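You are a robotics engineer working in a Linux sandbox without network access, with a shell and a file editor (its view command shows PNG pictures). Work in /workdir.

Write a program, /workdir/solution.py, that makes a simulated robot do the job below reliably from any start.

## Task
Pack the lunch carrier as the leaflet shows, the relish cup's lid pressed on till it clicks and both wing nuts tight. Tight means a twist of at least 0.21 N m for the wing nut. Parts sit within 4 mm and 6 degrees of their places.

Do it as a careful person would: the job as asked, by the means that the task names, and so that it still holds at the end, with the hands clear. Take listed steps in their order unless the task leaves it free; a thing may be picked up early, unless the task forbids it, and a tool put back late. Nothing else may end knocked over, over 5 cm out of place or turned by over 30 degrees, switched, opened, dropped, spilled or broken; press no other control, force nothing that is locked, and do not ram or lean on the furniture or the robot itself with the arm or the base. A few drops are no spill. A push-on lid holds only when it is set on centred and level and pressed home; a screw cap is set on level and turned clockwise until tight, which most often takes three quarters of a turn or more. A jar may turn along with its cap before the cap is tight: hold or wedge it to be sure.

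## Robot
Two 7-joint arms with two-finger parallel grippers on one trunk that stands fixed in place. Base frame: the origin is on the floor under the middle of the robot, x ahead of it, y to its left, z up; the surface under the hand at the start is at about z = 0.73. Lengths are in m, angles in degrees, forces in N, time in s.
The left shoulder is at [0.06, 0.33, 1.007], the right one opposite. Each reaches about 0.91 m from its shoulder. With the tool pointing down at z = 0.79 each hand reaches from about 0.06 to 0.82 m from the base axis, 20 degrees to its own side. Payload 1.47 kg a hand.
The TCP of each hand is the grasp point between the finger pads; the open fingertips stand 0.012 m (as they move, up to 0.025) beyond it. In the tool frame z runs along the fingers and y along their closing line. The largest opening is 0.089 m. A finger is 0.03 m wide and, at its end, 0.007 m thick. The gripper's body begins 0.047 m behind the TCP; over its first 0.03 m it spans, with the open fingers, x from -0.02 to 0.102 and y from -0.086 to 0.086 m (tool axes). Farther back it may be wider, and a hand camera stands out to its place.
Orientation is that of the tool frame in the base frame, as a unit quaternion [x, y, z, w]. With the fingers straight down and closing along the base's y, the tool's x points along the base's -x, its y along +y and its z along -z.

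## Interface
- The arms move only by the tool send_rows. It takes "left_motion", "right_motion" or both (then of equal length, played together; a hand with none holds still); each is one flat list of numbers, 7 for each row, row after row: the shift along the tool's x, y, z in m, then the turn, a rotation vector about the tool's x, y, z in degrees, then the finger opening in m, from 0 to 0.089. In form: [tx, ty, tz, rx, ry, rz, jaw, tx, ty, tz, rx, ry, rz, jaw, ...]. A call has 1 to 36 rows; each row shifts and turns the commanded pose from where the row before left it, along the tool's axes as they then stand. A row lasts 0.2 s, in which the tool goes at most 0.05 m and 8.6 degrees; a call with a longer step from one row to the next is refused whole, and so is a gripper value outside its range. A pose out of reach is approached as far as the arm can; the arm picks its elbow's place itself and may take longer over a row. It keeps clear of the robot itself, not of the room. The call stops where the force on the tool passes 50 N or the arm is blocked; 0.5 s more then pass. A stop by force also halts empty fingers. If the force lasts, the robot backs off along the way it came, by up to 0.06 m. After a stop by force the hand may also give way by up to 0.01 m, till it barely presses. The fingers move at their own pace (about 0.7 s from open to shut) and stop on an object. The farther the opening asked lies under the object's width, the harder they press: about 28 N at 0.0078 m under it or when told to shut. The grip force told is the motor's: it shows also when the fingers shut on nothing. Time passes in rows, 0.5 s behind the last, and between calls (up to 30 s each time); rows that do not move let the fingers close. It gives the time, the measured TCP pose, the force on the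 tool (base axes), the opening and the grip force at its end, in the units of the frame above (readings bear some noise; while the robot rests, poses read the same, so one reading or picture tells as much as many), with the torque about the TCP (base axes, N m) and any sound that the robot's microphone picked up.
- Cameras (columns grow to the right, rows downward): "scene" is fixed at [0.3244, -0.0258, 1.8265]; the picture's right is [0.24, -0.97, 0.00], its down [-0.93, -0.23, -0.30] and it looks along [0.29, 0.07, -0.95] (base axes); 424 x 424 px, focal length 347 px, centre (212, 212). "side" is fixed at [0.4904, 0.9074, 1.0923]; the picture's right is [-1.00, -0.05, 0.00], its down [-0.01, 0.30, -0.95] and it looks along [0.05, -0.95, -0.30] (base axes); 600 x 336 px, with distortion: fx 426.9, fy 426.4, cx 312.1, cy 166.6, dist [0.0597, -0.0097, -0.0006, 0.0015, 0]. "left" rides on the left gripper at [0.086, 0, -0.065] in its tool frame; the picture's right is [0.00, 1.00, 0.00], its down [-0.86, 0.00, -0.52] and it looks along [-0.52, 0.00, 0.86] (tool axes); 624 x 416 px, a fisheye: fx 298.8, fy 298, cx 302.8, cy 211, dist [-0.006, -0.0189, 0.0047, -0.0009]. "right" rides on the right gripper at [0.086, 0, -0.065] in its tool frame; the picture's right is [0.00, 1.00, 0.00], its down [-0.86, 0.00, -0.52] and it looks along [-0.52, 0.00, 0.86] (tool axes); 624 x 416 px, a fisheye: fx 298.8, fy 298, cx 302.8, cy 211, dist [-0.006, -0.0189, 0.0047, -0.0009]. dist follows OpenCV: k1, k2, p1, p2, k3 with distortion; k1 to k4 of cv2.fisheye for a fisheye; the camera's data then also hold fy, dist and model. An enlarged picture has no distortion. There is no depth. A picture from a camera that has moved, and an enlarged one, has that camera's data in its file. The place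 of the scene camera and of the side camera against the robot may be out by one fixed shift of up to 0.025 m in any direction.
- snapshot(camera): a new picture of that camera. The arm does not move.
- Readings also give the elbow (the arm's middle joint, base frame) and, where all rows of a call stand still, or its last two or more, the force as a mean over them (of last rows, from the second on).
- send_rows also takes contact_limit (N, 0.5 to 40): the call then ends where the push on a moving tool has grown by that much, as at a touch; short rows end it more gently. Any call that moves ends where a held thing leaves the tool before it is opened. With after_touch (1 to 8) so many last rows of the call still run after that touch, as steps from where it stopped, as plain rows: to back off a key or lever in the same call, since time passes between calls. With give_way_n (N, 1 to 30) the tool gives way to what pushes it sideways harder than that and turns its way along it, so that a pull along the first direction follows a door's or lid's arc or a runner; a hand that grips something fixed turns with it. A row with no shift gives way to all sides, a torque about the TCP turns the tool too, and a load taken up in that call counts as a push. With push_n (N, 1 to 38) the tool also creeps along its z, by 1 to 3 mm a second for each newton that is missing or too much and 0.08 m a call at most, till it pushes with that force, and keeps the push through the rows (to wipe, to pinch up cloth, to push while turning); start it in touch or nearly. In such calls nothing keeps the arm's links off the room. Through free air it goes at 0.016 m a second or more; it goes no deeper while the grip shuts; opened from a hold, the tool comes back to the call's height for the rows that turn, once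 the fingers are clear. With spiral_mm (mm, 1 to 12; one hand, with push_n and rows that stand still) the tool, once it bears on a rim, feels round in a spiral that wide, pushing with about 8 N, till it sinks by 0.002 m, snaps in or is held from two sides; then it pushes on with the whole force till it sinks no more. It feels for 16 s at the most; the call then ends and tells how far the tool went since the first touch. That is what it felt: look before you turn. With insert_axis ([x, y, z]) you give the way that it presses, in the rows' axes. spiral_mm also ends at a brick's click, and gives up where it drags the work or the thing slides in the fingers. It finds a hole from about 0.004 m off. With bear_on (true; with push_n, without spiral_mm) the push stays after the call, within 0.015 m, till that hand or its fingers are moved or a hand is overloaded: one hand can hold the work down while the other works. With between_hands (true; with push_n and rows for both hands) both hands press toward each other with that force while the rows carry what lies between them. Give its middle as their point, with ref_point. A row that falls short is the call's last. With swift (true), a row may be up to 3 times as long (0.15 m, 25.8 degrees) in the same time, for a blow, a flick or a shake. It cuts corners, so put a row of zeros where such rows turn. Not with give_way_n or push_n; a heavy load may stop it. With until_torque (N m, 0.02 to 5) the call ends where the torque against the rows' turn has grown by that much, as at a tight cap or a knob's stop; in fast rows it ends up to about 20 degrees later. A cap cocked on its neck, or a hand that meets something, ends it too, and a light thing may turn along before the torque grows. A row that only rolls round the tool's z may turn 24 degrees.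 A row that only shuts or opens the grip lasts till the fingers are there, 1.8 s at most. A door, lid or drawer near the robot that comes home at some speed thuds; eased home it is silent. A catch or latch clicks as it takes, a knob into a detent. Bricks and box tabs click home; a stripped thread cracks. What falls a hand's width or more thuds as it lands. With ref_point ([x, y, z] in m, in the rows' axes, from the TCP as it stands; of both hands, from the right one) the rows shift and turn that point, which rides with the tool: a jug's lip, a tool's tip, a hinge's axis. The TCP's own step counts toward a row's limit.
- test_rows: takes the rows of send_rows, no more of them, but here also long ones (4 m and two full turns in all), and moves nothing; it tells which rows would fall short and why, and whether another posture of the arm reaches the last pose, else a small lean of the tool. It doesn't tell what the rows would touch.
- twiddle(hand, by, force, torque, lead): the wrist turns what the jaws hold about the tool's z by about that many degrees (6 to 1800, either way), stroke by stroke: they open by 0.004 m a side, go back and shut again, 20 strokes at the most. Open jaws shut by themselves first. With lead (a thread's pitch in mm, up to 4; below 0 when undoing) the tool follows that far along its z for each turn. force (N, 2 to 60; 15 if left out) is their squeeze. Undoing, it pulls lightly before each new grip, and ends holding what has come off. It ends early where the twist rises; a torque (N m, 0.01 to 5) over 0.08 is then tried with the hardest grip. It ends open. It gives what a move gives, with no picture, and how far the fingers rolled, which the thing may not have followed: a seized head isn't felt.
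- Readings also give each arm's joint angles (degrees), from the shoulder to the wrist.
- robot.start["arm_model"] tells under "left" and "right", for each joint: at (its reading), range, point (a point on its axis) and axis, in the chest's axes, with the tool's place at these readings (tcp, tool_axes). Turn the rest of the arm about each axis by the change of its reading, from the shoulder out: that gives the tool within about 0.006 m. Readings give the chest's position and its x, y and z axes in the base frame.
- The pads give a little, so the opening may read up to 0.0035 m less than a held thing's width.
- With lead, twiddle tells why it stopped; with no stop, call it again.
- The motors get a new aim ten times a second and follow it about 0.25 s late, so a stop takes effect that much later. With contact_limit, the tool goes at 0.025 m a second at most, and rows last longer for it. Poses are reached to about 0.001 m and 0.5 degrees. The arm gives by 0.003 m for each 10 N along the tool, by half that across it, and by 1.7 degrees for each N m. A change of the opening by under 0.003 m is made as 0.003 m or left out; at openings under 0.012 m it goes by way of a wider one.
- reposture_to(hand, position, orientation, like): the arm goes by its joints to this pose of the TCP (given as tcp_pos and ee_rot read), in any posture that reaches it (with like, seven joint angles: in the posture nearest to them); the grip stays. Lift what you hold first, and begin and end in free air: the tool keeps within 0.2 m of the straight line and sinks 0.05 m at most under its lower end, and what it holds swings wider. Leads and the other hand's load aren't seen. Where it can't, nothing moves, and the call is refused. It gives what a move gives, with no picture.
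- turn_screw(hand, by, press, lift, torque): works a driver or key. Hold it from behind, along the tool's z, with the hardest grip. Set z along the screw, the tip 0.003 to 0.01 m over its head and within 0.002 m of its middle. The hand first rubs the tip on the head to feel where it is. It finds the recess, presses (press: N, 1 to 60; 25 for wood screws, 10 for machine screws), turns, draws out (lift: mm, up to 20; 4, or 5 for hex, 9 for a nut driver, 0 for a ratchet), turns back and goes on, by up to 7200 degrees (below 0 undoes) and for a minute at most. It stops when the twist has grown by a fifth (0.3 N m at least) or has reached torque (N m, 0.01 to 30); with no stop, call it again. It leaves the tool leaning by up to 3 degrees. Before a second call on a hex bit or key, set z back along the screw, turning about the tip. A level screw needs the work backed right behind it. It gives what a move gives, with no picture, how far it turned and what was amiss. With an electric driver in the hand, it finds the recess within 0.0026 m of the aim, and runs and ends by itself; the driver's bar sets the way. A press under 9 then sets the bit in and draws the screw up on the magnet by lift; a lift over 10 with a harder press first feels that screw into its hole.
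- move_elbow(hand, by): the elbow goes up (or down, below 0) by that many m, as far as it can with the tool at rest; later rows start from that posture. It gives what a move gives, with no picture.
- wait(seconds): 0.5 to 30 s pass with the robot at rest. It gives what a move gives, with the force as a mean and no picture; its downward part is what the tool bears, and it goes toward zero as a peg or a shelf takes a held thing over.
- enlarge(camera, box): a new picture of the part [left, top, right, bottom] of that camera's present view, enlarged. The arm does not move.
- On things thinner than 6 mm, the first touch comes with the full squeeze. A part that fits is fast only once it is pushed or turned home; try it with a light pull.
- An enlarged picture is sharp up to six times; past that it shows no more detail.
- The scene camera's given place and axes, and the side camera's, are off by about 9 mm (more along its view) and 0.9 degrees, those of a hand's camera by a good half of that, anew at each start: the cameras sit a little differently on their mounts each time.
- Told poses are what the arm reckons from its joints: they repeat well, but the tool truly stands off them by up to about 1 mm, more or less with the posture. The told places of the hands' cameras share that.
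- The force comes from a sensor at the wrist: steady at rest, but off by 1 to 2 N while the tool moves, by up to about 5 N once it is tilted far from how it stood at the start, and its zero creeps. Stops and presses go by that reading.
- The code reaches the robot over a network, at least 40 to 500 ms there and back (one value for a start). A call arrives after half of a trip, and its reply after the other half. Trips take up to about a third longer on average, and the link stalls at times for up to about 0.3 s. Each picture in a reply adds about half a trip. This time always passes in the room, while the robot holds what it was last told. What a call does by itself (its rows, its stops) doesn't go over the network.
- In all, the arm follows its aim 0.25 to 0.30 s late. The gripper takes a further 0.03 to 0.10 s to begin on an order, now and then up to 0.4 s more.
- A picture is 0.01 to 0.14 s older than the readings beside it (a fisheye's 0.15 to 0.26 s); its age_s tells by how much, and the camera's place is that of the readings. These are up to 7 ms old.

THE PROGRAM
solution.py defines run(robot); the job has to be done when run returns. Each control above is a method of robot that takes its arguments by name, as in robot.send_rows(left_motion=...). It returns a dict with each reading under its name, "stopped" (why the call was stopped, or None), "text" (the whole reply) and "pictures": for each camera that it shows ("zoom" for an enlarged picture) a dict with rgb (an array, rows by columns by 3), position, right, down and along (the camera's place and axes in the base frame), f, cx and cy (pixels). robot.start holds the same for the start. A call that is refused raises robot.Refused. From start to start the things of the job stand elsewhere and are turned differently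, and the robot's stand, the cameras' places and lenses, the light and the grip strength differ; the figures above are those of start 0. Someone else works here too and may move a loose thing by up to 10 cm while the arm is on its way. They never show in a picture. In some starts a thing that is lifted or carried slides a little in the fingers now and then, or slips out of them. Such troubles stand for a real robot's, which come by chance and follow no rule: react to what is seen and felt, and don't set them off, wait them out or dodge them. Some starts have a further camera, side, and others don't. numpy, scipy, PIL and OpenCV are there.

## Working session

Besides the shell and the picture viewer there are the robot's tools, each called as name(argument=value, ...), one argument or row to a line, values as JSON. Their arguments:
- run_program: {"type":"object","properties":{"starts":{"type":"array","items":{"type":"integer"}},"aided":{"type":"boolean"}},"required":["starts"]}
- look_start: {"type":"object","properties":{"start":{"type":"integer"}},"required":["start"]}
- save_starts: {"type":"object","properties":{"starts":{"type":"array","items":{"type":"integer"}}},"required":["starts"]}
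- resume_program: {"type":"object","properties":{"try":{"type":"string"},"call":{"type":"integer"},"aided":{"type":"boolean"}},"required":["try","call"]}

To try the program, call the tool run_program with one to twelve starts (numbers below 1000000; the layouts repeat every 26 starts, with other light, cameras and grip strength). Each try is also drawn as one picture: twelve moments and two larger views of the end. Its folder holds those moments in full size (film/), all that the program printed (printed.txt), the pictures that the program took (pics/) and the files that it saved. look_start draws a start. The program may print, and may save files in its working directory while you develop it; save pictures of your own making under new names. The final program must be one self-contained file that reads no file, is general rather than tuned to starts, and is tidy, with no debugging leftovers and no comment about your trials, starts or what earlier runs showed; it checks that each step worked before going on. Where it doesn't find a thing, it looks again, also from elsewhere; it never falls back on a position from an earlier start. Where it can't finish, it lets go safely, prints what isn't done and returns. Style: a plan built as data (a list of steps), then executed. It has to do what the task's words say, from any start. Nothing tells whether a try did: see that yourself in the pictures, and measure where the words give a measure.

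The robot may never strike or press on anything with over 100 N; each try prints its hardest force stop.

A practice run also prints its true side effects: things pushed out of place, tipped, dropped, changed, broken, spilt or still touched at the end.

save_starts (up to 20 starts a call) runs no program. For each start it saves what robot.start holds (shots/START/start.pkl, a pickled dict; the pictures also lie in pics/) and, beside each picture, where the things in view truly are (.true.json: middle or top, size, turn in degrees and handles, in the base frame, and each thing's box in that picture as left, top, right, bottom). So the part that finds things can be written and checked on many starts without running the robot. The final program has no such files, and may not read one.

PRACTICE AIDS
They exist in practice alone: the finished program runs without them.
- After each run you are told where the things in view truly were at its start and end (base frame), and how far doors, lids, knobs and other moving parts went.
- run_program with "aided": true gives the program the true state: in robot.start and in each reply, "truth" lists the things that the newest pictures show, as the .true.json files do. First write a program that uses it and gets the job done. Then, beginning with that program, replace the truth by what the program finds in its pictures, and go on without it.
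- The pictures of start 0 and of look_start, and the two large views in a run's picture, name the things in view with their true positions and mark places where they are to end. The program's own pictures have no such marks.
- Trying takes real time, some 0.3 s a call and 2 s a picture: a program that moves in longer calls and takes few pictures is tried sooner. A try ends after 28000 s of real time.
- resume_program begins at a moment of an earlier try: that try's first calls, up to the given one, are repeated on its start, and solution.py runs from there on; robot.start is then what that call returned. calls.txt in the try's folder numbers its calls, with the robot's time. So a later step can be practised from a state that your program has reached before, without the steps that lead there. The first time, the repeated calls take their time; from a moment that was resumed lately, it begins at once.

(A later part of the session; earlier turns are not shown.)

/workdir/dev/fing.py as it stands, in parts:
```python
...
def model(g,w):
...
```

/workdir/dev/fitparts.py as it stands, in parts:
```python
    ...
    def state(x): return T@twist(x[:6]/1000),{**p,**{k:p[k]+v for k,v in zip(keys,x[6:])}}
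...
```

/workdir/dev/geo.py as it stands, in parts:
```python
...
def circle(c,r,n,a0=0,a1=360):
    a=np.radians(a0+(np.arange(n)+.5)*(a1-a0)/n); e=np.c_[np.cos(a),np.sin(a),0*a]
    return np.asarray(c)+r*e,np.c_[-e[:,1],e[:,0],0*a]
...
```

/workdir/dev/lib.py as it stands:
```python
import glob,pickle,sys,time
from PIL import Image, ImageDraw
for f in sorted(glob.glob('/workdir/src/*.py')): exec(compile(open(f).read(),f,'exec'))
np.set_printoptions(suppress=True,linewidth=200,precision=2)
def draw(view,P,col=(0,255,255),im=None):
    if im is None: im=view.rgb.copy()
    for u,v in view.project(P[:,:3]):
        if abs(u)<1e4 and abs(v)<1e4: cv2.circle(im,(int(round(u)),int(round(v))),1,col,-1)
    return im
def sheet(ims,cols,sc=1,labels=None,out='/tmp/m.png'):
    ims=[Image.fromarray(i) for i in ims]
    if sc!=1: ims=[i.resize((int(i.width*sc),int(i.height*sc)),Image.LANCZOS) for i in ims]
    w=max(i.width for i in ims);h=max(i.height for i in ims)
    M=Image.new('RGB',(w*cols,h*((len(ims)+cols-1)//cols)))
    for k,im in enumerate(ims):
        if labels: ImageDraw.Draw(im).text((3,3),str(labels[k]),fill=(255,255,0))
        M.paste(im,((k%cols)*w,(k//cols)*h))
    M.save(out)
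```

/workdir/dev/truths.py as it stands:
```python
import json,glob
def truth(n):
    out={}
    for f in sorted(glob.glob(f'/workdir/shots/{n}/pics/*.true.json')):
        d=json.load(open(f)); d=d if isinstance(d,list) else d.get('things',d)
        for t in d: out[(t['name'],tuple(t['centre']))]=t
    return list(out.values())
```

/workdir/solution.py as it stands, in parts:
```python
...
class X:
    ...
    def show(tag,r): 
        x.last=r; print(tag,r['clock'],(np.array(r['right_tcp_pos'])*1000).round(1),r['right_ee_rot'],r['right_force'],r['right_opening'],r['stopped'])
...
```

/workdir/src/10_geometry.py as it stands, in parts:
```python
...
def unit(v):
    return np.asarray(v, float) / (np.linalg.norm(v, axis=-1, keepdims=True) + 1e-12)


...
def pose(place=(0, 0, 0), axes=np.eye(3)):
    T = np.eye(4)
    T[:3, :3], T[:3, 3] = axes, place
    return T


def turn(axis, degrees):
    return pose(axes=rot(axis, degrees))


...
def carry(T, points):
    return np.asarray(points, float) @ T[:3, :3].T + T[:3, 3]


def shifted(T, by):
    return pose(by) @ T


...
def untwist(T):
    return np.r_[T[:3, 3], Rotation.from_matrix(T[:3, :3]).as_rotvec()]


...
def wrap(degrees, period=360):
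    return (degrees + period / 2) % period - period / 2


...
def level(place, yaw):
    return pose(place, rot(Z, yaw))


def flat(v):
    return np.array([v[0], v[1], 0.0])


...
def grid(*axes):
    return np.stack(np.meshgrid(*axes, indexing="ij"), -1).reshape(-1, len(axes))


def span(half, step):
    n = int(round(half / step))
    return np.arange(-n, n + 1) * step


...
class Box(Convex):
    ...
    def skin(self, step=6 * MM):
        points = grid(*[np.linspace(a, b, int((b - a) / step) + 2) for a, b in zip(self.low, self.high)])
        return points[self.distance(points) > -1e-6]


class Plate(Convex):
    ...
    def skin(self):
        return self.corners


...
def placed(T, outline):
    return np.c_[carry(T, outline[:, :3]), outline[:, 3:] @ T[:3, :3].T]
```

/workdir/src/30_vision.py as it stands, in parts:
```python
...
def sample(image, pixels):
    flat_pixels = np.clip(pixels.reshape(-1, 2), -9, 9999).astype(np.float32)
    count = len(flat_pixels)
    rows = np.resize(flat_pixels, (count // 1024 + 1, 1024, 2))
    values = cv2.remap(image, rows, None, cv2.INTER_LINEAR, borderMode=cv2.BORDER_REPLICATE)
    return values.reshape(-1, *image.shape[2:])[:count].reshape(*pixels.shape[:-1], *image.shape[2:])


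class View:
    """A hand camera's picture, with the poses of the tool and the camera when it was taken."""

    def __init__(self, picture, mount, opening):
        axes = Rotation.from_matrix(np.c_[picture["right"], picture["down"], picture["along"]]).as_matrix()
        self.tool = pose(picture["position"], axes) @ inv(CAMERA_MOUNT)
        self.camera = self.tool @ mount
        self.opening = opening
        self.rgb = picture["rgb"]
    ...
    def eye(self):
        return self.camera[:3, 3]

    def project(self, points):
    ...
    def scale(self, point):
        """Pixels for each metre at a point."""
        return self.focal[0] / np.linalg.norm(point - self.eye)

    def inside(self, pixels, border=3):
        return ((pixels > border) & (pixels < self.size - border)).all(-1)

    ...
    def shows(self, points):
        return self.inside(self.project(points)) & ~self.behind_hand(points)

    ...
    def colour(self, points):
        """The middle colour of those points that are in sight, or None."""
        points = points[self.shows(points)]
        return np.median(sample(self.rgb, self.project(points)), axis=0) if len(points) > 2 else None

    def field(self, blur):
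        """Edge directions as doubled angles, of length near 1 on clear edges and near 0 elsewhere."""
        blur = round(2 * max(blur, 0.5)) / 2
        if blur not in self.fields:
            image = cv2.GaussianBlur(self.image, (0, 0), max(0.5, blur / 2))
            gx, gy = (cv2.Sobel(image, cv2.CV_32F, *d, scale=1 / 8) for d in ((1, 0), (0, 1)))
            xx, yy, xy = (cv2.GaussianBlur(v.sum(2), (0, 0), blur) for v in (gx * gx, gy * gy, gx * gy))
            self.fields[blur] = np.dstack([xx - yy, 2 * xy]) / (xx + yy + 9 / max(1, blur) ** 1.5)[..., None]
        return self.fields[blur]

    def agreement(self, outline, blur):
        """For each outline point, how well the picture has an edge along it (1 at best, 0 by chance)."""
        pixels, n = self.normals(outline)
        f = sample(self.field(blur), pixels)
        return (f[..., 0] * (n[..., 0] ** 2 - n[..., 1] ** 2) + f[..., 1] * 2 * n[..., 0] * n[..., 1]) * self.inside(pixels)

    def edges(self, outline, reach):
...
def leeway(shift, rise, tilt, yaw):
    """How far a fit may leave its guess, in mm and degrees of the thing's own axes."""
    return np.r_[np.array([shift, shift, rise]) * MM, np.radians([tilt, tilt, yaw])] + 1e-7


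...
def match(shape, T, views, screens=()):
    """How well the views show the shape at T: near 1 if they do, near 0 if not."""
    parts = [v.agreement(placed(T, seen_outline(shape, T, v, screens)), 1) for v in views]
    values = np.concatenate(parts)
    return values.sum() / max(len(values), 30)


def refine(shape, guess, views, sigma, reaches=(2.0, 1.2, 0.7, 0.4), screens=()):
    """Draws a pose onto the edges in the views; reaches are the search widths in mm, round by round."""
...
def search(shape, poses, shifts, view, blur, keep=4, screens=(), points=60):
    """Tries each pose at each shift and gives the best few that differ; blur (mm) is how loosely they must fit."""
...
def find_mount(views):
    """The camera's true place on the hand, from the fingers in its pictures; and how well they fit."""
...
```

View /tmp/m.png

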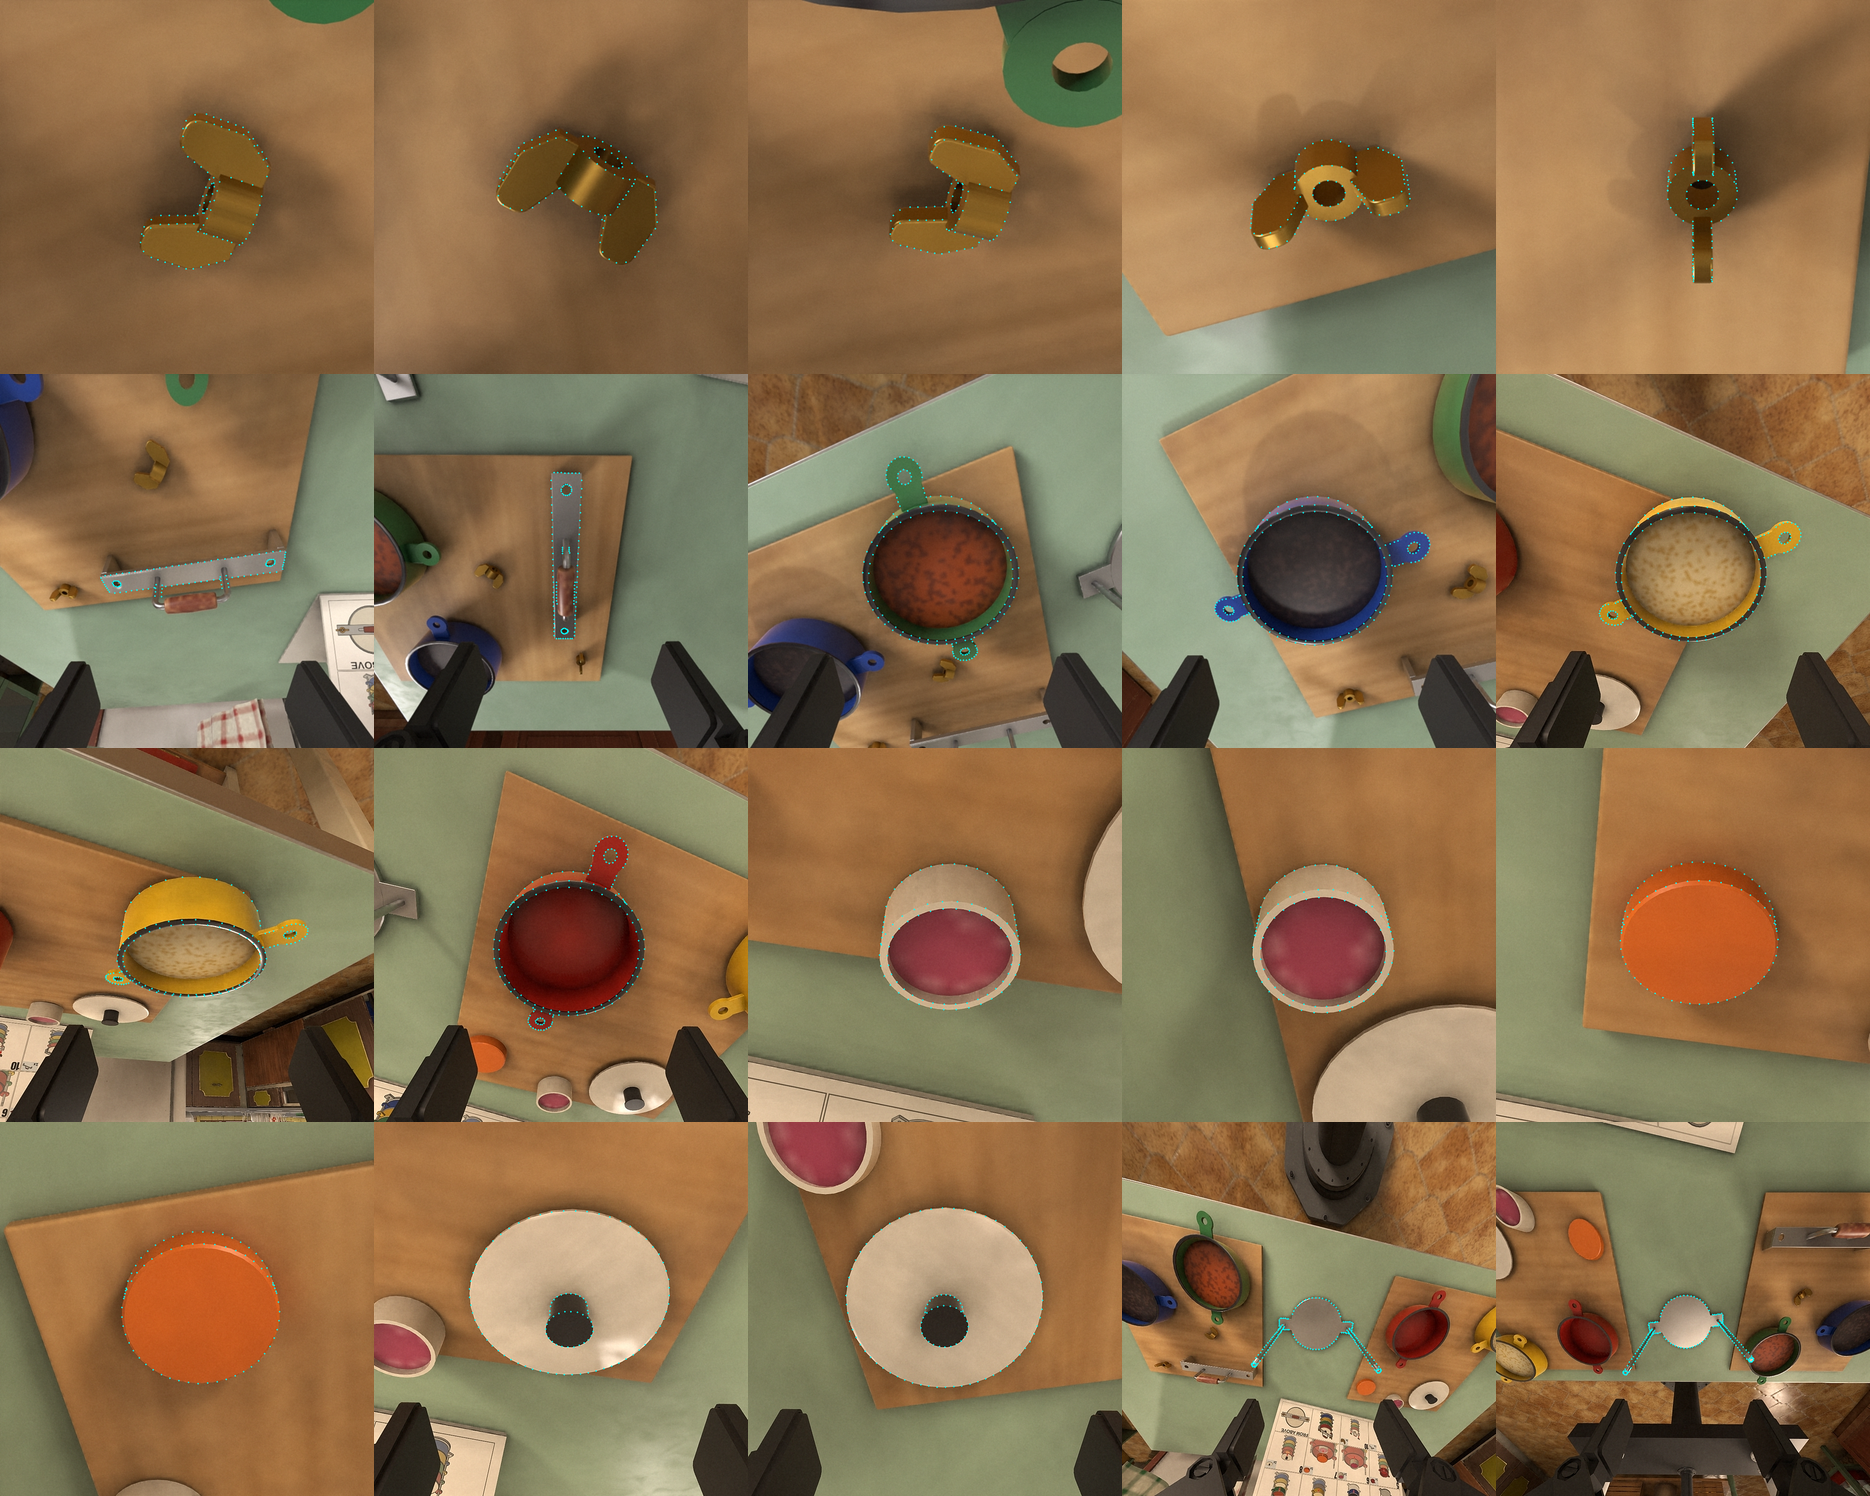

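```bash
cd /workdir; python - <<'E'
s=open('src/30_vision.py').read()
a=s.index('    def field(self, blur):'); b=s.index('    def agreement(')
s=s[:a]+'''    def field(self, blur):
        blur = round(2 * max(blur, 0.5)) / 2
        if blur not in self.fields:
            self.fields[blur] = edge_field(self.image, blur)
        return self.fields[blur]

'''+s[b:]
s=s.replace('''class View:''','''def edge_field(image, blur):
    """Edge directions as doubled angles, of length near 1 on clear edges and near 0 elsewhere."""
    image = cv2.GaussianBlur(image, (0, 0), max(0.5, blur / 2))
    gx, gy = (cv2.Sobel(image, cv2.CV_32F, *d, scale=1 / 8) for d in ((1, 0), (0, 1)))
    xx, yy, xy = (cv2.GaussianBlur(v.sum(2), (0, 0), blur) for v in (gx * gx, gy * gy, gx * gy))
    return np.dstack([xx - yy, 2 * xy]) / (xx + yy + 9 / max(1, blur) ** 1.5)[..., None]


def doubled(n):
    return np.stack([n[..., 0] ** 2 - n[..., 1] ** 2, 2 * n[..., 0] * n[..., 1]], -1)


def peaks(scores, count, apart):
    """The (row, column) of the highest few peaks of a map."""
    scores, found = scores.copy(), []
    for _ in range(count):
        row, column = np.unravel_index(scores.argmax(), scores.shape)
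        found.append((row, column))
        cv2.circle(scores, (int(column), int(row)), apart, -9, -1)
    return found


class View:''')
s=s.replace('''        f = sample(self.field(blur), pixels)
        return (f[..., 0] * (n[..., 0] ** 2 - n[..., 1] ** 2) + f[..., 1] * 2 * n[..., 0] * n[..., 1]) * self.inside(pixels)
''','''        return (sample(self.field(blur), pixels) * doubled(n)).sum(-1) * self.inside(pixels)
''')
open('src/30_vision.py','w').write(s)
E
cat > src/35_finding.py <<'E'


# ---------------------------------------------------------------- finding parts

TABLE_Z, BOARD_Z = 0.730, 0.738
CELL = 1.5 * MM
LYING = pose((0, 9.5 * MM, 7 * MM), rot(X, 90))
UPRIGHT = np.eye(4)


def overhead(view, z):
    """The table's width round the camera as a map on the plane at height z: its points and their pixels."""
    xs, ys = np.arange(0.36, 0.96, CELL), view.eye[1] + span(0.45, CELL)
    points = np.dstack([*np.meshgrid(xs, ys), np.full((len(ys), len(xs)), z)])
    return points, view.project(points)


def tint(rgb):
    logs = np.log(np.asarray(rgb, float) + 12)
    return logs - logs.mean(-1, keepdims=True)


def right_colour(shape, T, view):
    seen = None if shape.colour is None else view.colour(carry(T, shape.patch))
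    if seen is None:
        return shape.colour is None
    rivals = [BLUE, YELLOW, GREEN, RED] if isinstance(shape, Pan) else [shape]
    off = {rival: np.linalg.norm(tint(seen) - tint(rival.colour)) for rival in rivals}
    return off[shape] < 0.6 and off[shape] == min(off.values())


def yaws(shape, step):
    return np.arange(0, shape.period or step, step)


def freedom(shape, shift, tilt):
    return leeway(shift, shift, tilt, shift if shape.period else 0)


def best_fit(shape, guesses, view, reaches, screens=()):
    """The best of the guesses once each is drawn onto the picture: (match, pose)."""
    fits = [refine(shape, T, [view], freedom(shape, 4, 3), reaches, screens) for T in guesses]
    return max([(match(shape, T, [view], screens), T) for T in fits if right_colour(shape, T, view)],
               key=lambda fit: fit[0], default=(0, None))


def spot(shape, view, z):
    """Searches a whole picture for a part that stands at about the height z: (match, pose)."""
    points, pixels = overhead(view, z + shape.plan[0, 2])
    edges = edge_field(sample(view.image, pixels), 1.5) * view.inside(pixels)[..., None]
    half, scores = int(0.09 / CELL), -1
    for yaw in yaws(shape, 5):
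        plan = placed(turn(Z, yaw), shape.plan)
        column, row = np.round(plan[:, :2] / CELL).astype(int).T + half
        stencil = np.zeros((2 * half + 1, 2 * half + 1, 2), np.float32)
        np.add.at(stencil, (row, column), -doubled(plan[:, 3:5]) / len(plan))
        scores = np.maximum(scores, sum(cv2.filter2D(edges[..., k], -1, stencil[..., k],
                                                     borderType=cv2.BORDER_CONSTANT) for k in (0, 1)))
    shifts = grid(span(3 * MM, 1.5 * MM), span(3 * MM, 1.5 * MM), [0])
    guesses = [T for at in peaks(scores, 6, 16) for T in
               search(shape, [level((*points[at][:2], z), yaw) for yaw in yaws(shape, 4)], shifts, view, 1.5, keep=1)]
    return best_fit(shape, guesses, view, (4, 3, 2, 1.5, 1))


def brass_blobs(view, count):
    """Places on the table where something small is yellower than its surroundings, the likeliest first."""
    points, pixels = overhead(view, BOARD_Z + 7 * MM)
    yellow = tint(sample(cv2.GaussianBlur(view.rgb, (0, 0), 0.8), pixels)) @ (0.3, 0.7, -1.0)
    levels = np.clip(80 * yellow + 80, 0, 255).astype(np.uint8)
    ground = cv2.morphologyEx(cv2.medianBlur(levels, 5), cv2.MORPH_OPEN,
                              cv2.getStructuringElement(cv2.MORPH_ELLIPSE, (21, 21)))
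    scores = cv2.GaussianBlur((levels.astype(np.float32) - ground) * view.inside(pixels, 8), (0, 0), 4)
    return [points[at] for at in peaks(scores, count, 16) if scores[at] > 4]


def nut_near(point, view, reach):
    """Fits a nut, upright or on its side, within reach (mm) of a point: (match, pose)."""
    shifts = grid(span(reach * MM, 1 * MM), span(reach * MM, 1 * MM), [0])
    foot = (*point[:2], BOARD_Z)
    guesses = [T for rest, period in ((UPRIGHT, 180), (LYING, 360)) for T in
               search(NUT, [level(foot, yaw) @ rest for yaw in range(0, period, 10)], shifts, view, 1.0, keep=3)]
    return best_fit(NUT, guesses, view, (2, 1.5, 1, 0.7, 0.4))
E
cat > /tmp/t.py <<'E'
exec(open('/workdir/dev/lib.py').read()); exec(open('/workdir/dev/truths.py').read())
names={BLUE:'blue lunch pan',YELLOW:'yellow lunch pan',GREEN:'green lunch pan',RED:'red lunch pan',CUP:'relish cup',CUP_LID:'relish cup lid',PAN_LID:'lunch pan lid',HANDLE:'carrier handle',FRAME:'carrier frame'}
for n in range(int(sys.argv[1]),int(sys.argv[2])):
    s=pickle.load(open(f'shots/{n}/start.pkl','rb')); TR=truth(n)
    for h in('left','right'):
        v=View(s['pictures'][h],CAMERA_MOUNT,.0887); out=f'{n} {h[0]}'; t0=time.time()
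        for sh,nm in names.items():
            t=[t for t in TR if t['name']==nm][0]; c=np.array(t['centre'])
            q,T=spot(sh,v,TABLE_Z if sh is FRAME else BOARD_Z)
            vis=v.shows(c+np.array([[0,0,0],[.03,0,0],[-.03,0,0],[0,.03,0],[0,-.03,0]])*1).all() and abs(c[1]-v.eye[1])<.35
            ok=T is not None and np.linalg.norm(T[:2,3]-c[:2])<.025
            out+=f" {nm[:3]+nm[-1]}:{'' if ok else '!' if vis else '-'}{q:.2f}"
        B=brass_blobs(v,6)
        for t in TR:
            if t['name']=='wing nut' and v.shows(np.array([t['centre']]))[0] and abs(t['centre'][1]-v.eye[1])<.4:
                out+=' nut'+str([i for i,b in enumerate(B) if np.linalg.norm(b[:2]-t['centre'][:2])<.025])
        print(out,len(B),round(time.time()-t0,1))
E
python /tmp/t.py 0 8
```

```text
0 l blun:-0.00 yeln:0.83 gren:-0.49 redn:0.76 relp:0.72 reld:0.63 lund:0.87 care:-0.44 care:0.50 6 8.2
0 r blun:0.74 yeln:-0.00 gren:0.76 redn:0.77 relp:0.76 reld:-0.43 lund:0.82 care:-0.00 care:0.59 nut[0] nut[] 6 8.0
1 l blun:-0.00 yeln:0.80 gren:-0.40 redn:0.77 relp:0.77 reld:0.77 lund:0.86 care:-0.40 care:0.53 6 7.9
1 r blun:0.77 yeln:-0.00 gren:0.70 redn:0.75 relp:0.79 reld:-0.43 lund:-0.56 care:!0.62 care:0.54 nut[1] 6 8.0
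2 l blun:-0.00 yeln:0.80 gren:-0.38 redn:0.75 relp:0.75 reld:0.75 lund:0.85 care:-0.45 care:0.45 6 8.6
2 r blun:0.76 yeln:-0.00 gren:0.73 redn:0.73 relp:0.68 reld:0.73 lund:-0.55 care:!0.66 care:0.52 nut[1] nut[0] 6 8.2
3 l blun:-0.00 yeln:0.78 gren:-0.30 redn:0.76 relp:0.79 reld:0.78 lund:0.87 care:-0.34 care:0.48 6 8.0
3 r blun:0.72 yeln:-0.00 gren:0.72 redn:0.74 relp:-0.32 reld:0.73 lund:-0.52 care:-0.56 care:0.56 nut[1] nut[5] 6 8.1
4 l blun:-0.00 yeln:0.78 gren:-0.35 redn:0.75 relp:0.72 reld:0.77 lund:0.86 care:-0.51 care:0.59 6 8.2
4 r blun:0.75 yeln:0.68 gren:0.65 redn:0.73 relp:0.72 reld:-0.00 lund:0.79 care:-0.42 care:0.64 nut[4] 6 8.0
5 l blun:-0.00 yeln:0.78 gren:-0.35 redn:0.73 relp:0.70 reld:0.78 lund:0.85 care:-0.44 care:0.49 6 7.9
5 r blun:0.73 yeln:-0.00 gren:0.74 redn:0.76 relp:0.73 reld:-0.43 lund:-0.56 care:0.62 care:0.64 nut[5] 6 7.9
6 l blun:-0.00 yeln:0.80 gren:-0.35 redn:0.77 relp:0.73 reld:0.75 lund:0.86 care:-0.44 care:0.50 6 7.9
6 r blun:0.74 yeln:-0.00 gren:0.70 redn:0.72 relp:-0.29 reld:-0.41 lund:-0.56 care:!0.44 care:0.62 nut[2] 6 8.2
7 l blun:-0.00 yeln:0.80 gren:-0.36 redn:0.80 relp:0.76 reld:0.79 lund:0.86 care:-0.39 care:0.52 6 7.9
7 r blun:0.78 yeln:-0.00 gren:0.69 redn:-0.00 relp:-0.38 reld:-0.00 lund:-0.59 care:!0.49 care:-0.23 nut[1] 6 8.2
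```

```bash
cd /workdir; cat > src/40_hand.py <<'E'


# ---------------------------------------------------------------- the arms

DOWN = turn(Y, 180)
UPPER_ARM, FOREARM, WRIST_BACK, WRIST_OFFSET = 0.298, 0.351, 0.247, 0.076
LONGEST, ROLL_RANGE = 0.638, 150
HAND_SKIN = np.vstack([solid.skin(0.05) for solid in BODY_SOLIDS + CAMERA_SOLIDS])


class Trouble(Exception):
    """Something did not go as it should."""


class Hand:
    """One arm with its gripper and camera. Poses are those of the TCP, as that camera's data reckon them."""

    def __init__(self, robot, side):
        self.robot, self.side, self.state = robot, side, robot.start
        self.shoulder = np.add(robot.start["chest position"], robot.start["arm_model"][side]["point"][0])
        self.outward = np.sign(self.shoulder[1])
        self.bias, self.mount, self.jaw = np.eye(4), CAMERA_MOUNT, WIDE_OPEN
        self.aim, self.rested = self.told, False
        self.load, self.hold = None, None

    def read(self, name):
        return np.array(self.state[f"{self.side}_{name}"])

    @property
    def told(self):
        return pose(self.read("tcp_pos"), Rotation.from_quat(self.read("ee_rot")).as_matrix())

    @property
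    def pose(self):
        return self.bias @ self.told

    # What the arm can reach, reckoned with its elbow up.

    def arm(self, place, along):
        """For a TCP and a tool axis: the distance from shoulder to wrist, the forearm's direction, the elbow."""
        flange = place - WRIST_BACK * along - self.shoulder
        forearm = unit(flange)
        for _ in range(3):
            wrist = flange - WRIST_OFFSET * unit(forearm - along * (forearm @ along))
            length, across = np.linalg.norm(wrist), np.cross(Z, wrist)
            bend = np.degrees(np.arccos(min(1, (length ** 2 + FOREARM ** 2 - UPPER_ARM ** 2) / (2 * length * FOREARM))))
            forearm = rot(across, bend + 12.7) @ unit(wrist)
        return length, forearm, self.shoulder + wrist - FOREARM * rot(across, -12.7) @ forearm

    def roll(self, T):
        """The angle of the wrist's last joint at a pose."""
        forearm = self.arm(T[:3, 3], T[:3, 2])[1]
        return np.degrees(np.arctan2(-forearm @ T[:3, 1], forearm @ T[:3, 0]))

    def posed(self, place, along, roll):
        forearm = self.arm(place, along)[1]
        x = rot(along, roll) @ unit(forearm - along * (forearm @ along))
        return pose(place, np.c_[x, np.cross(along, x), along])

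    def strain(self, T):
        """0 for an easy pose, growing toward the arm's limits, and infinite beyond them."""
        length, forearm, _ = self.arm(T[:3, 3], T[:3, 2])
        bend, roll = np.degrees(np.arccos(forearm @ T[:3, 2])), abs(self.roll(T))
        if not (0.25 < length < LONGEST and 25 < bend < 135 and roll < ROLL_RANGE):
            return np.inf
        return max(0, length - 0.6) / 0.04 + max(0, 45 - bend) / 20 + 0.5 * (roll / ROLL_RANGE) ** 4

    def drawn_in(self, T):
        """The pose, drawn toward the shoulder as far as it takes to reach it."""
        while self.arm(T[:3, 3], T[:3, 2])[0] > LONGEST - 0.004:
            T = shifted(T, 0.003 * unit(flat(self.shoulder - T[:3, 3])))
        return T

    def raised(self, T, ceiling):
        """A pose over T at which the hand and its load are above the ceiling."""
        points = np.vstack([HAND_SKIN, grid([-0.016, 0.016], [-0.05, 0.05], [0.025])]
                           + ([carry(self.hold, self.load.skin)] if self.load else []))
        return self.drawn_in(shifted(T, max(0, ceiling - carry(T, points)[:, 2].min()) * Z))

    # Moving.

    def send(self, poses, **options):
        """Plays one row for each pose; False if the robot stopped on the way."""
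        rows, self.rested = [], False
        for T in poses:
            T = inv(self.bias) @ T
            step, self.aim = untwist(inv(self.aim) @ T), T
            rows.append([*step[:3], *np.degrees(step[3:]), self.jaw])
        for first in range(0, len(rows), 36):
            motion = {f"{self.side}_motion": np.ravel(rows[first:first + 36]).tolist()}
            self.state = self.robot.send_rows(**motion, **options)
            if self.state["stopped"]:
                self.aim = self.told
                return False
        return True

    def way(self, goals, stride):
        """Poses from the present aim through the goals, easing in and out, with the wrist kept off its stop."""
        poses, A = [], self.bias @ self.aim
        joint = self.state[f"{self.side}_joint angles"][6]
        roll = joint + wrap(self.roll(A) - joint)
        for B in goals:
            distance, angle = gap(A, B)
            end = self.roll(B) if angle > 20 else roll + wrap(self.roll(B) - roll)
            for count in itertools.count(1 + int(max(distance / stride, angle / 6, abs(end - roll) / 6))):
                shares = np.linspace(0, 1, count + 1)[1:]
                shares -= 0.1 * np.sin(2 * np.pi * shares) * (count > 3)
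                leg = [self.posed(A[:3, 3] + s * (B[:3, 3] - A[:3, 3]), unit(A[:3, 2] + s * (B[:3, 2] - A[:3, 2])),
                                  roll + s * (end - roll)) for s in shares]
                if all(np.less(gap(P, Q), (0.048, 8.4)).all() for P, Q in zip([A] + leg, leg)):
                    break
            poses, A, roll = poses + leg, B, end
        return poses

    def go(self, *goals, stride=0.028):
        if not self.send(self.way(goals, stride)):
            raise Trouble(f"the {self.side} arm was stopped: {self.state['stopped']}")
        if gap(self.told, self.aim)[0] > 0.008:
            self.rest()
            if gap(self.told, self.aim)[0] > 0.005:
                self.aim = self.told

    def feel(self, goal, limit, stride=2 * MM):
        """Goes to a pose unless the hand or its load touches something first; True if it got there."""
        return self.send(self.way([goal], stride), contact_limit=limit)

    def set_jaw(self, opening):
        self.jaw = float(np.clip(opening, 0, WIDE_OPEN))
        self.send([self.bias @ self.aim])

    def lift_elbow(self):
        low = self.arm(self.pose[:3, 3], self.pose[:3, 2])[2][2] - self.read("elbow")[2]
        if low > 0.025:
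            self.state, self.rested = self.robot.move_elbow(hand=self.side, by=float(low)), False

    def rest(self):
        for _ in range(6):
            if self.rested:
                break
            before = self.told
            self.state = self.robot.wait(seconds=0.5)
            self.rested = np.less(gap(before, self.told), (0.3 * MM, 0.15)).all()

    # Looking.

    def view(self, picture):
        view = View(picture, self.mount, float(self.read("opening")))
        self.bias = view.tool @ inv(self.told)
        return view

    def wide(self):
        self.rest()
        return self.view(self.robot.snapshot(camera=self.side)["pictures"][self.side])

    def zoom(self, box):
        self.rest()
        return self.view(self.robot.enlarge(camera=self.side, box=[int(v) for v in box])["pictures"]["zoom"])

    def lens(self, T):
        """A stand-in for the view from a pose, to tell where things would show."""
        view = View(self.robot.start["pictures"][self.side], self.mount, float(self.read("opening")))
        view.tool, view.camera = T, T @ self.mount
        return view

    def look(self, points, margin=0.008):
        """An enlarged picture of the points and what is round them."""
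        self.rest()
        lens = self.lens(self.pose)
        pixels = np.clip(lens.project(points), 0, lens.size)
        half = np.ptp(pixels, axis=0) / 2 + margin * lens.scale(points.mean(0))
        half = np.clip(half, 0.6 * half.max(), None).clip(45, 190)
        middle = np.clip((pixels.min(0) + pixels.max(0)) / 2, half, lens.size - half)
        return self.zoom([*(middle - half), *(middle + half)])
E
cat > build.sh <<'E'
#!/bin/bash
# usage: build.sh [dev files...]  -> solution.py
cd /workdir; cat src/*.py "$@" > solution.py; python -m py_compile solution.py && wc -l solution.py
E
chmod +x build.sh
cat > dev/x1.py <<'E'


import pickle
def run(robot):
    log=[]; H={s:Hand(robot,s) for s in('left','right')}
    np.set_printoptions(suppress=True,precision=1,linewidth=200)
    def st(h,tag):
        j=h.state[h.side+'_joint angles']; print(tag,h.side,h.state['clock'],'err',(untwist(inv(h.aim)@h.told)*[1e3,1e3,1e3,57,57,57]),'j',j,'roll',round(h.roll(h.pose)),'elbow',h.read('elbow')*1e3,h.arm(h.pose[:3,3],h.pose[:3,2])[2]*1e3)
    def snap(h,tag,box=None):
        h.rest(); r=robot.enlarge(camera=h.side,box=box) if box else robot.snapshot(camera=h.side)
        p=r['pictures']['zoom' if box else h.side]; log.append((tag,h.side,p,float(h.read('opening')),h.mount,r.get('truth'))); return h.view(p)
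    for h in H.values():
        st(h,'start'); h.jaw=.05
        P=pose((.62,.03+.29*h.outward,1.0),rot(Y,180-20)@rot(Z,180))
        h.go(h.raised(h.pose,.97),h.posed(np.array([.5,.03+.29*h.outward,1.02]),-Z,0)); st(h,'cal'); h.lift_elbow(); st(h,'elbow')
        v=snap(h,'finger',[180,190,430,416]); h.mount,q=find_mount([v]); print('mount',q,untwist(inv(CAMERA_MOUNT)@h.mount)*[1e3,1e3,1e3,57,57,57])
        h.jaw=WIDE_OPEN; h.go(P); st(h,'survey'); snap(h,'survey')
    pickle.dump(log,open('log.pkl','wb'))
E
./build.sh dev/x1.py
```

```text
872 solution.py
```

run_program(
  starts=[0,7,11,15],
  aided=true,
)

```text
start 0: the program ran to its end; ended at 25 s after 16 calls; force stops 0; side effects: none; picture: runs/008_start0/film.png
truly, at the start (base frame, m): carrier frame middle [0.586, -0.031, 0.83], turned -96.0 degrees; blue lunch pan middle [0.529, -0.406, 0.759], turned 154.0 degrees; yellow lunch pan middle [0.504, 0.374, 0.759], turned -144.0 degrees; green lunch pan middle [0.56, -0.24, 0.759], turned 0.0 degrees; red lunch pan middle [0.56, 0.18, 0.759], turned 0.0 degrees; relish cup middle [0.748, 0.238, 0.75], turned 87.0 degrees; lunch pan lid middle [0.733, 0.335, 0.751], turned -90.0 degrees; carrier handle middle [0.735, -0.26, 0.778], turned -90.0 degrees; relish cup lid middle [0.735, 0.138, 0.744], turned -90.0 degrees; wing nut middle [0.722, -0.376, 0.745], turned 38.0 degrees; wing nut middle [0.694, -0.328, 0.745], turned -32.0 degrees; parts board middle [0.63, -0.315, 0.734], turned -90.0 degrees; parts board middle [0.63, 0.255, 0.734], turned -90.0 degrees
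truly, at the end (base frame, m): carrier frame middle [0.586, -0.031, 0.83], turned -96.0 degrees; blue lunch pan middle [0.529, -0.406, 0.759], turned 154.0 degrees; yellow lunch pan middle [0.504, 0.374, 0.759], turned -144.0 degrees; green lunch pan middle [0.56, -0.24, 0.759], turned 0.0 degrees; red lunch pan middle [0.56, 0.18, 0.759], turned 0.0 degrees; relish cup middle [0.748, 0.238, 0.75], turned 87.0 degrees; lunch pan lid middle [0.733, 0.335, 0.751], turned -90.0 degrees; carrier handle middle [0.735, -0.26, 0.778], turned -90.0 degrees; relish cup lid middle [0.735, 0.138, 0.744], turned -90.0 degrees; wing nut middle [0.722, -0.376, 0.745], turned 38.0 degrees; wing nut middle [0.694, -0.328, 0.745], turned -32.0 degrees; parts board middle [0.63, -0.315, 0.734], turned -90.0 degrees; parts board middle [0.63, 0.255, 0.734], turned -90.0 degrees
start left 0.0 err [0. 0. 0. 0. 0. 0.] j [53.7, -29.2, -41.3, 125.8, -19.3, 77.8, -159.6] roll 177 elbow [  24.   438.  1281.9] [   5.8  332.5 1299.8]
cal left 6.6 err [0. 0. 0. 0. 0. 0.] j [143.0, -108.0, -26.4, 112.9, -83.1, 154.8, -175.1] roll -118 elbow [307.9 487.9 960.8] [  31.6  330.9 1303.4]
elbow left 7.6 err [0. 0. 0. 0. 0. 0.] j [143.0, -108.0, -26.4, 112.9, -83.1, 154.8, -175.1] roll -118 elbow [307.9 487.9 960.8] [  31.6  330.9 1303.4]
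mount 0.9903846153846154 [ 0.3  3.8 -4.   0.3  0.3  0.3]
survey left 11.4 err [0. 0. 0. 0. 0. 0.] j [143.0, -108.0, -26.4, 112.9, -83.1, 154.8, -175.1] roll -118 elbow [307.9 487.9 960.8] [  31.2  330.9 1303.4]
start right 0.0 err [0. 0. 0. 0. 0. 0.] j [1.2, 11.2, 29.5, 102.8, -5.9, 67.5, -147.6] roll -152 elbow [ 161. -302. 1286.] [ 149.9 -282.  1286.9]
cal right 19.4 err [-0.   0.2  0.6  0.1  0.1 -0.2] j [-8.4, -6.6, 16.5, 115.3, 2.1, 71.0, -2.0] roll 0 elbow [  78.2 -318.1 1304.1] [  79.8 -327.  1304.1]
elbow right 19.4 err [-0.   0.2  0.6  0.1  0.1 -0.2] j [-8.4, -6.6, 16.5, 115.3, 2.1, 71.0, -2.0] roll 0 elbow [  78.2 -318.1 1304.1] [  79.8 -327.  1304.1]
mount 0.9423076923076923 [ 1.   2.3 -7.6  0.3  0.1 -0.4]
survey right 22.6 err [ 0.  -0.4  0.4  0.1 -0.  -0.2] j [-8.3, 3.5, 16.5, 114.4, -5.2, 42.5, 11.0] roll 10 elbow [ 130.  -325.2 1295.9] [ 129.6 -320.4 1296.5]

start 7: the program ran to its end; ended at 30 s after 19 calls; force stops 0; side effects: none; picture: runs/008_start7/film.png
truly, at the start (base frame, m): carrier frame middle [0.555, -0.083, 0.83], turned 29.0 degrees; blue lunch pan middle [0.56, -0.44, 0.759], turned 0.0 degrees; yellow lunch pan middle [0.53, 0.352, 0.759], turned 13.0 degrees; green lunch pan middle [0.56, -0.29, 0.759], turned 0.0 degrees; red lunch pan middle [0.507, 0.136, 0.759], turned 5.0 degrees; relish cup middle [0.724, 0.154, 0.75], turned -93.0 degrees; lunch pan lid middle [0.728, 0.269, 0.751], turned -93.0 degrees; carrier handle middle [0.735, -0.31, 0.778], turned -90.0 degrees; relish cup lid middle [0.72, 0.072, 0.744], turned -93.0 degrees; wing nut middle [0.791, -0.397, 0.745], turned 76.0 degrees; wing nut middle [0.693, -0.382, 0.745], turned -127.0 degrees; parts board middle [0.621, 0.194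, 0.734], turned -93.0 degrees
truly, at the end (base frame, m): carrier frame middle [0.555, -0.083, 0.83], turned 29.0 degrees; blue lunch pan middle [0.56, -0.44, 0.759], turned 0.0 degrees; yellow lunch pan middle [0.53, 0.352, 0.759], turned 13.0 degrees; green lunch pan middle [0.56, -0.29, 0.759], turned 0.0 degrees; red lunch pan middle [0.507, 0.136, 0.759], turned 5.0 degrees; relish cup middle [0.724, 0.154, 0.75], turned -93.0 degrees; lunch pan lid middle [0.728, 0.269, 0.751], turned -93.0 degrees; carrier handle middle [0.735, -0.31, 0.778], turned -90.0 degrees; relish cup lid middle [0.72, 0.072, 0.744], turned -93.0 degrees; wing nut middle [0.791, -0.397, 0.745], turned 76.0 degrees; wing nut middle [0.693, -0.382, 0.745], turned -127.0 degrees; parts board middle [0.63, -0.365, 0.734], turned -90.0 degrees; parts board middle [0.621, 0.194, 0.734], turned -93.0 degrees
start left 0.0 err [0. 0. 0. 0. 0. 0.] j [37.0, -22.2, -15.2, 119.5, -5.7, 82.0, -156.2] roll 162 elbow [  18.1  379.1 1297.1] [   6.1  347.7 1299.4]
cal left 7.9 err [0. 0. 0. 0. 0. 0.] j [152.7, -103.7, -24.7, 109.2, -80.8, 155.5, -175.3] roll -116 elbow [333.  446.  983.9] [  27.4  336.  1303. ]
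elbow left 8.8 err [0. 0. 0. 0. 0. 0.] j [152.7, -103.7, -24.7, 109.2, -80.8, 155.5, -175.3] roll -116 elbow [333.  446.  983.9] [  27.4  336.  1303. ]
mount 1.0 [ 0.7 -3.1  2.   0.4 -0.2 -0.1]
survey left 12.9 err [0. 0. 0. 0. 0. 0.] j [152.7, -103.7, -24.7, 109.2, -80.8, 155.5, -175.3] roll -116 elbow [333.  446.  983.9] [  26.6  336.2 1303. ]
start right 0.0 err [0. 0. 0. 0. 0. 0.] j [-11.5, 8.3, -30.0, 96.9, 4.2, 75.9, 137.6] roll 141 elbow [ 139.9 -373.  1290.1] [ 129.1 -386.4 1291.2]
cal right 22.8 err [-0.5 -0.2  0.6  0.  -0.2  0.1] j [17.5, -6.2, -8.0, 115.0, -0.9, 71.4, 1.0] roll 0 elbow [  81.  -330.9 1304. ] [  80.8 -326.7 1304.2]
elbow right 22.8 err [-0.5 -0.2  0.6  0.  -0.2  0.1] j [17.5, -6.2, -8.0, 115.0, -0.9, 71.4, 1.0] roll 0 elbow [  81.  -330.9 1304. ] [  80.8 -326.7 1304.2]
mount 0.9038461538461539 [ 1.3  1.8  6.1 -0.   0.2 -0.1]
survey right 27.1 err [-0.3 -0.4  0.8 -0.3 -0.1  0. ] j [16.1, 3.6, -8.3, 114.2, -3.5, 42.6, 10.1] roll 11 elbow [ 128.9 -318.  1295.8] [ 129.7 -320.1 1296.5]

start 11: the program ran to its end; ended at 31 s after 17 calls; force stops 0; side effects: none; picture: runs/008_start11/film.png
truly, at the start (base frame, m): carrier frame middle [0.548, -0.026, 0.83], turned 175.0 degrees; blue lunch pan middle [0.536, -0.409, 0.759], turned -71.0 degrees; yellow lunch pan middle [0.56, 0.33, 0.759], turned 0.0 degrees; green lunch pan middle [0.56, -0.24, 0.759], turned 0.0 degrees; red lunch pan middle [0.56, 0.18, 0.759], turned 0.0 degrees; relish cup middle [0.784, 0.236, 0.75], turned 170.0 degrees; lunch pan lid middle [0.733, 0.335, 0.751], turned -90.0 degrees; carrier handle middle [0.744, -0.416, 0.774], turned -91.0 degrees; relish cup lid middle [0.735, 0.138, 0.744], turned -90.0 degrees; wing nut middle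 [0.705, -0.415, 0.747], turned -90.0 degrees; wing nut middle [0.656, -0.401, 0.745], turned 0.0 degrees; parts board middle [0.63, 0.255, 0.734], turned -90.0 degrees
truly, at the end (base frame, m): carrier frame middle [0.548, -0.026, 0.83], turned 175.0 degrees; blue lunch pan middle [0.536, -0.409, 0.759], turned -71.0 degrees; yellow lunch pan middle [0.56, 0.33, 0.759], turned 0.0 degrees; green lunch pan middle [0.56, -0.24, 0.759], turned 0.0 degrees; red lunch pan middle [0.56, 0.18, 0.759], turned 0.0 degrees; relish cup middle [0.784, 0.236, 0.75], turned 170.0 degrees; lunch pan lid middle [0.733, 0.335, 0.751], turned -90.0 degrees; carrier handle middle [0.744, -0.416, 0.774], turned -91.0 degrees; relish cup lid middle [0.735, 0.138, 0.744], turned -90.0 degrees; wing nut middle [0.705, -0.415, 0.747], turned -90.0 degrees; wing nut middle [0.656, -0.401, 0.745], turned 0.0 degrees; parts board middle [0.63, -0.315, 0.734], turned -90.0 degrees; parts board middle [0.63, 0.255, 0.734], turned -90.0 degrees
start left 0.0 err [0. 0. 0. 0. 0. 0.] j [83.1, -36.2, -50.0, 125.8, -27.3, 80.6, -135.8] roll 161 elbow [  83.1  480.1 1262.9] [   9.2  347.3 1300. ]
cal left 7.4 err [0. 0. 0. 0. 0. 0.] j [151.9, -108.7, -26.4, 113.6, -83.6, 154.9, -175.4] roll -118 elbow [329.  446.9 956.9] [  31.3  335.6 1303.5]
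elbow left 8.6 err [0. 0. 0. 0. 0. 0.] j [151.9, -108.7, -26.4, 113.6, -83.6, 154.9, -175.4] roll -118 elbow [329.  446.9 956.9] [  31.3  335.6 1303.5]
mount 0.9615384615384616 [ 0.4  1.  -2.2  0.6  0.4  0. ]
survey left 13.2 err [0. 0. 0. 0. 0. 0.] j [151.9, -108.8, -26.4, 113.6, -83.6, 154.9, -175.4] roll -117 elbow [329.  446.9 956.9] [  31.4  335.5 1303.5]
start right 0.0 err [0. 0. 0. 0. 0. 0.] j [45.4, -14.3, -7.1, 116.5, -1.9, 77.6, -141.0] roll -143 elbow [  48.9 -350.  1304. ] [  43.6 -342.5 1304.2]
cal right 22.1 err [-0.3  0.5  0.1  0.2  0.1 -0. ] j [17.2, -6.4, -7.9, 115.2, -0.7, 71.1, 0.4] roll 0 elbow [  80.  -331.1 1304. ] [  79.5 -327.  1304.2]
elbow right 22.1 err [-0.3  0.5  0.1  0.2  0.1 -0. ] j [17.2, -6.4, -7.9, 115.2, -0.7, 71.1, 0.4] roll 0 elbow [  80.  -331.1 1304. ] [  79.5 -327.  1304.2]
mount 0.9326923076923077 [ 1.7 -2.4 -6.5  0.1  0.2 -0.3]
survey right 27.4 err [ 0.3  0.7  0.1  0.  -0.2  0.1] j [15.7, 3.7, -8.1, 113.9, -3.1, 42.8, 9.7] roll 10 elbow [ 129.8 -318.  1296. ] [ 130.  -320.3 1296.4]

start 15: the program ran to its end; ended at 25 s after 16 calls; force stops 0; side effects: none; picture: runs/008_start15/film.png
truly, at the start (base frame, m): carrier frame middle [0.611, 0.067, 0.83], turned -81.0 degrees; blue lunch pan middle [0.61, -0.29, 0.759], turned 0.0 degrees; yellow lunch pan middle [0.594, 0.442, 0.759], turned 148.0 degrees; green lunch pan middle [0.61, -0.14, 0.759], turned 0.0 degrees; red lunch pan middle [0.601, 0.282, 0.759], turned -2.0 degrees; relish cup middle [0.778, 0.315, 0.75], turned -92.0 degrees; lunch pan lid middle [0.78, 0.43, 0.751], turned -92.0 degrees; carrier handle middle [0.785, -0.16, 0.778], turned -90.0 degrees; relish cup lid middle [0.774, 0.233, 0.744], turned -92.0 degrees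; wing nut middle [0.724, -0.27, 0.745], turned -177.0 degrees; wing nut middle [0.744, -0.24, 0.745], turned -179.0 degrees; parts board middle [0.68, -0.215, 0.734], turned -90.0 degrees
truly, at the end (base frame, m): carrier frame middle [0.611, 0.067, 0.83], turned -81.0 degrees; blue lunch pan middle [0.61, -0.29, 0.759], turned 0.0 degrees; yellow lunch pan middle [0.594, 0.442, 0.759], turned 148.0 degrees; green lunch pan middle [0.61, -0.14, 0.759], turned 0.0 degrees; red lunch pan middle [0.601, 0.282, 0.759], turned -2.0 degrees; relish cup middle [0.778, 0.315, 0.75], turned -92.0 degrees; lunch pan lid middle [0.78, 0.43, 0.751], turned -92.0 degrees; carrier handle middle [0.785, -0.16, 0.778], turned -90.0 degrees; relish cup lid middle [0.774, 0.233, 0.744], turned -92.0 degrees; wing nut middle [0.724, -0.27, 0.745], turned -177.0 degrees; wing nut middle [0.744, -0.24, 0.745], turned -179.0 degrees; parts board middle [0.68, -0.215, 0.734], turned -90.0 degrees; parts board middle [0.674, 0.354, 0.734], turned -92.0 degrees
start left 0.0 err [0. 0. 0. 0. 0. 0.] j [49.0, -37.0, -27.7, 128.0, -16.3, 86.0, -152.5] roll 170 elbow [ -13.   451.  1269.1] [ -46.5  348.8 1284.6]
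cal left 8.0 err [0. 0. 0. 0. 0. 0.] j [146.5, -105.2, -24.2, 113.4, -74.5, 155.9, -175.1] roll -111 elbow [318.1 474.9 976. ] [   0.7  336.  1298.9]
elbow left 8.8 err [0. 0. 0. 0. 0. 0.] j [146.5, -105.2, -24.2, 113.4, -74.5, 155.9, -175.1] roll -111 elbow [318.1 474.9 976. ] [   0.7  336.  1298.9]
mount 0.8846153846153846 [0.  0.1 4.  0.4 0.  0. ]
survey left 12.6 err [0. 0. 0. 0. 0. 0.] j [146.5, -105.2, -24.2, 113.4, -74.5, 155.9, -175.1] roll -110 elbow [318.1 474.9 976. ] [  -0.2  335.9 1298.7]
start right 0.0 err [0. 0. 0. 0. 0. 0.] j [20.3, 7.1, 18.4, 106.1, -2.4, 67.3, -140.6] roll -142 elbow [ 134.1 -285.1 1292.2] [ 128.3 -277.2 1292.1]
cal right 20.3 err [0.3 0.  0.  0.1 0.1 0.1] j [3.2, -6.3, 5.5, 115.1, 0.7, 71.1, -0.5] roll 0 elbow [  79.9 -323.9 1303.9] [  80.  -326.8 1304.2]
elbow right 20.3 err [0.3 0.  0.  0.1 0.1 0.1] j [3.2, -6.3, 5.5, 115.1, 0.7, 71.1, -0.5] roll 0 elbow [  79.9 -323.9 1303.9] [  80.  -326.8 1304.2]
mount 1.0 [ 2.3 -0.1 -6.4 -0.1 -0.5 -0.1]
survey right 24.2 err [ 0.3 -0.2 -0.2  0.  -0.2 -0.3] j [2.6, 3.7, 5.4, 113.8, -4.2, 43.1, 10.3] roll 10 elbow [ 131.  -321.8 1296.2] [ 129.9 -320.2 1296.4]
```

```bash
cd /workdir; python - <<'E'
import pickle,numpy as np
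s=pickle.load(open('shots/0/start.pkl','rb')); m=s['arm_model']['left']; print(m['axis'][6],m['tool_axes'])
s=open('src/40_hand.py').read()
s=s.replace('''        self.shoulder = np.add(robot.start["chest position"], robot.start["arm_model"][side]["point"][0])
''','''        model = robot.start["arm_model"][side]
        self.shoulder = np.add(robot.start["chest position"], model["point"][0])
        self.wrist_sense = np.sign(np.dot(model["axis"][6], model["tool_axes"][2]))
''').replace('''joint = self.state[f"{self.side}_joint angles"][6]''','''joint = self.wrist_sense * self.read("joint angles")[6]''')
open('src/40_hand.py','w').write(s)
s=open('dev/x1.py').read()
s=s.replace("def st(h,tag):\n","def st(h,tag):\n        if tag!='survey': return\n").replace("untwist(inv(CAMERA_MOUNT)@h.mount)*[1e3,1e3,1e3,57,57,57]","''")
open('dev/x1.py','w').write(s)
E
./build.sh dev/x1.py
```

```text
[0.0, -0.0007, 1.0] [[-1.0, 0.0018, 0.0], [0.0018, 1.0, 0.0007], [0.0, 0.0007, -1.0]]
875 solution.py
```

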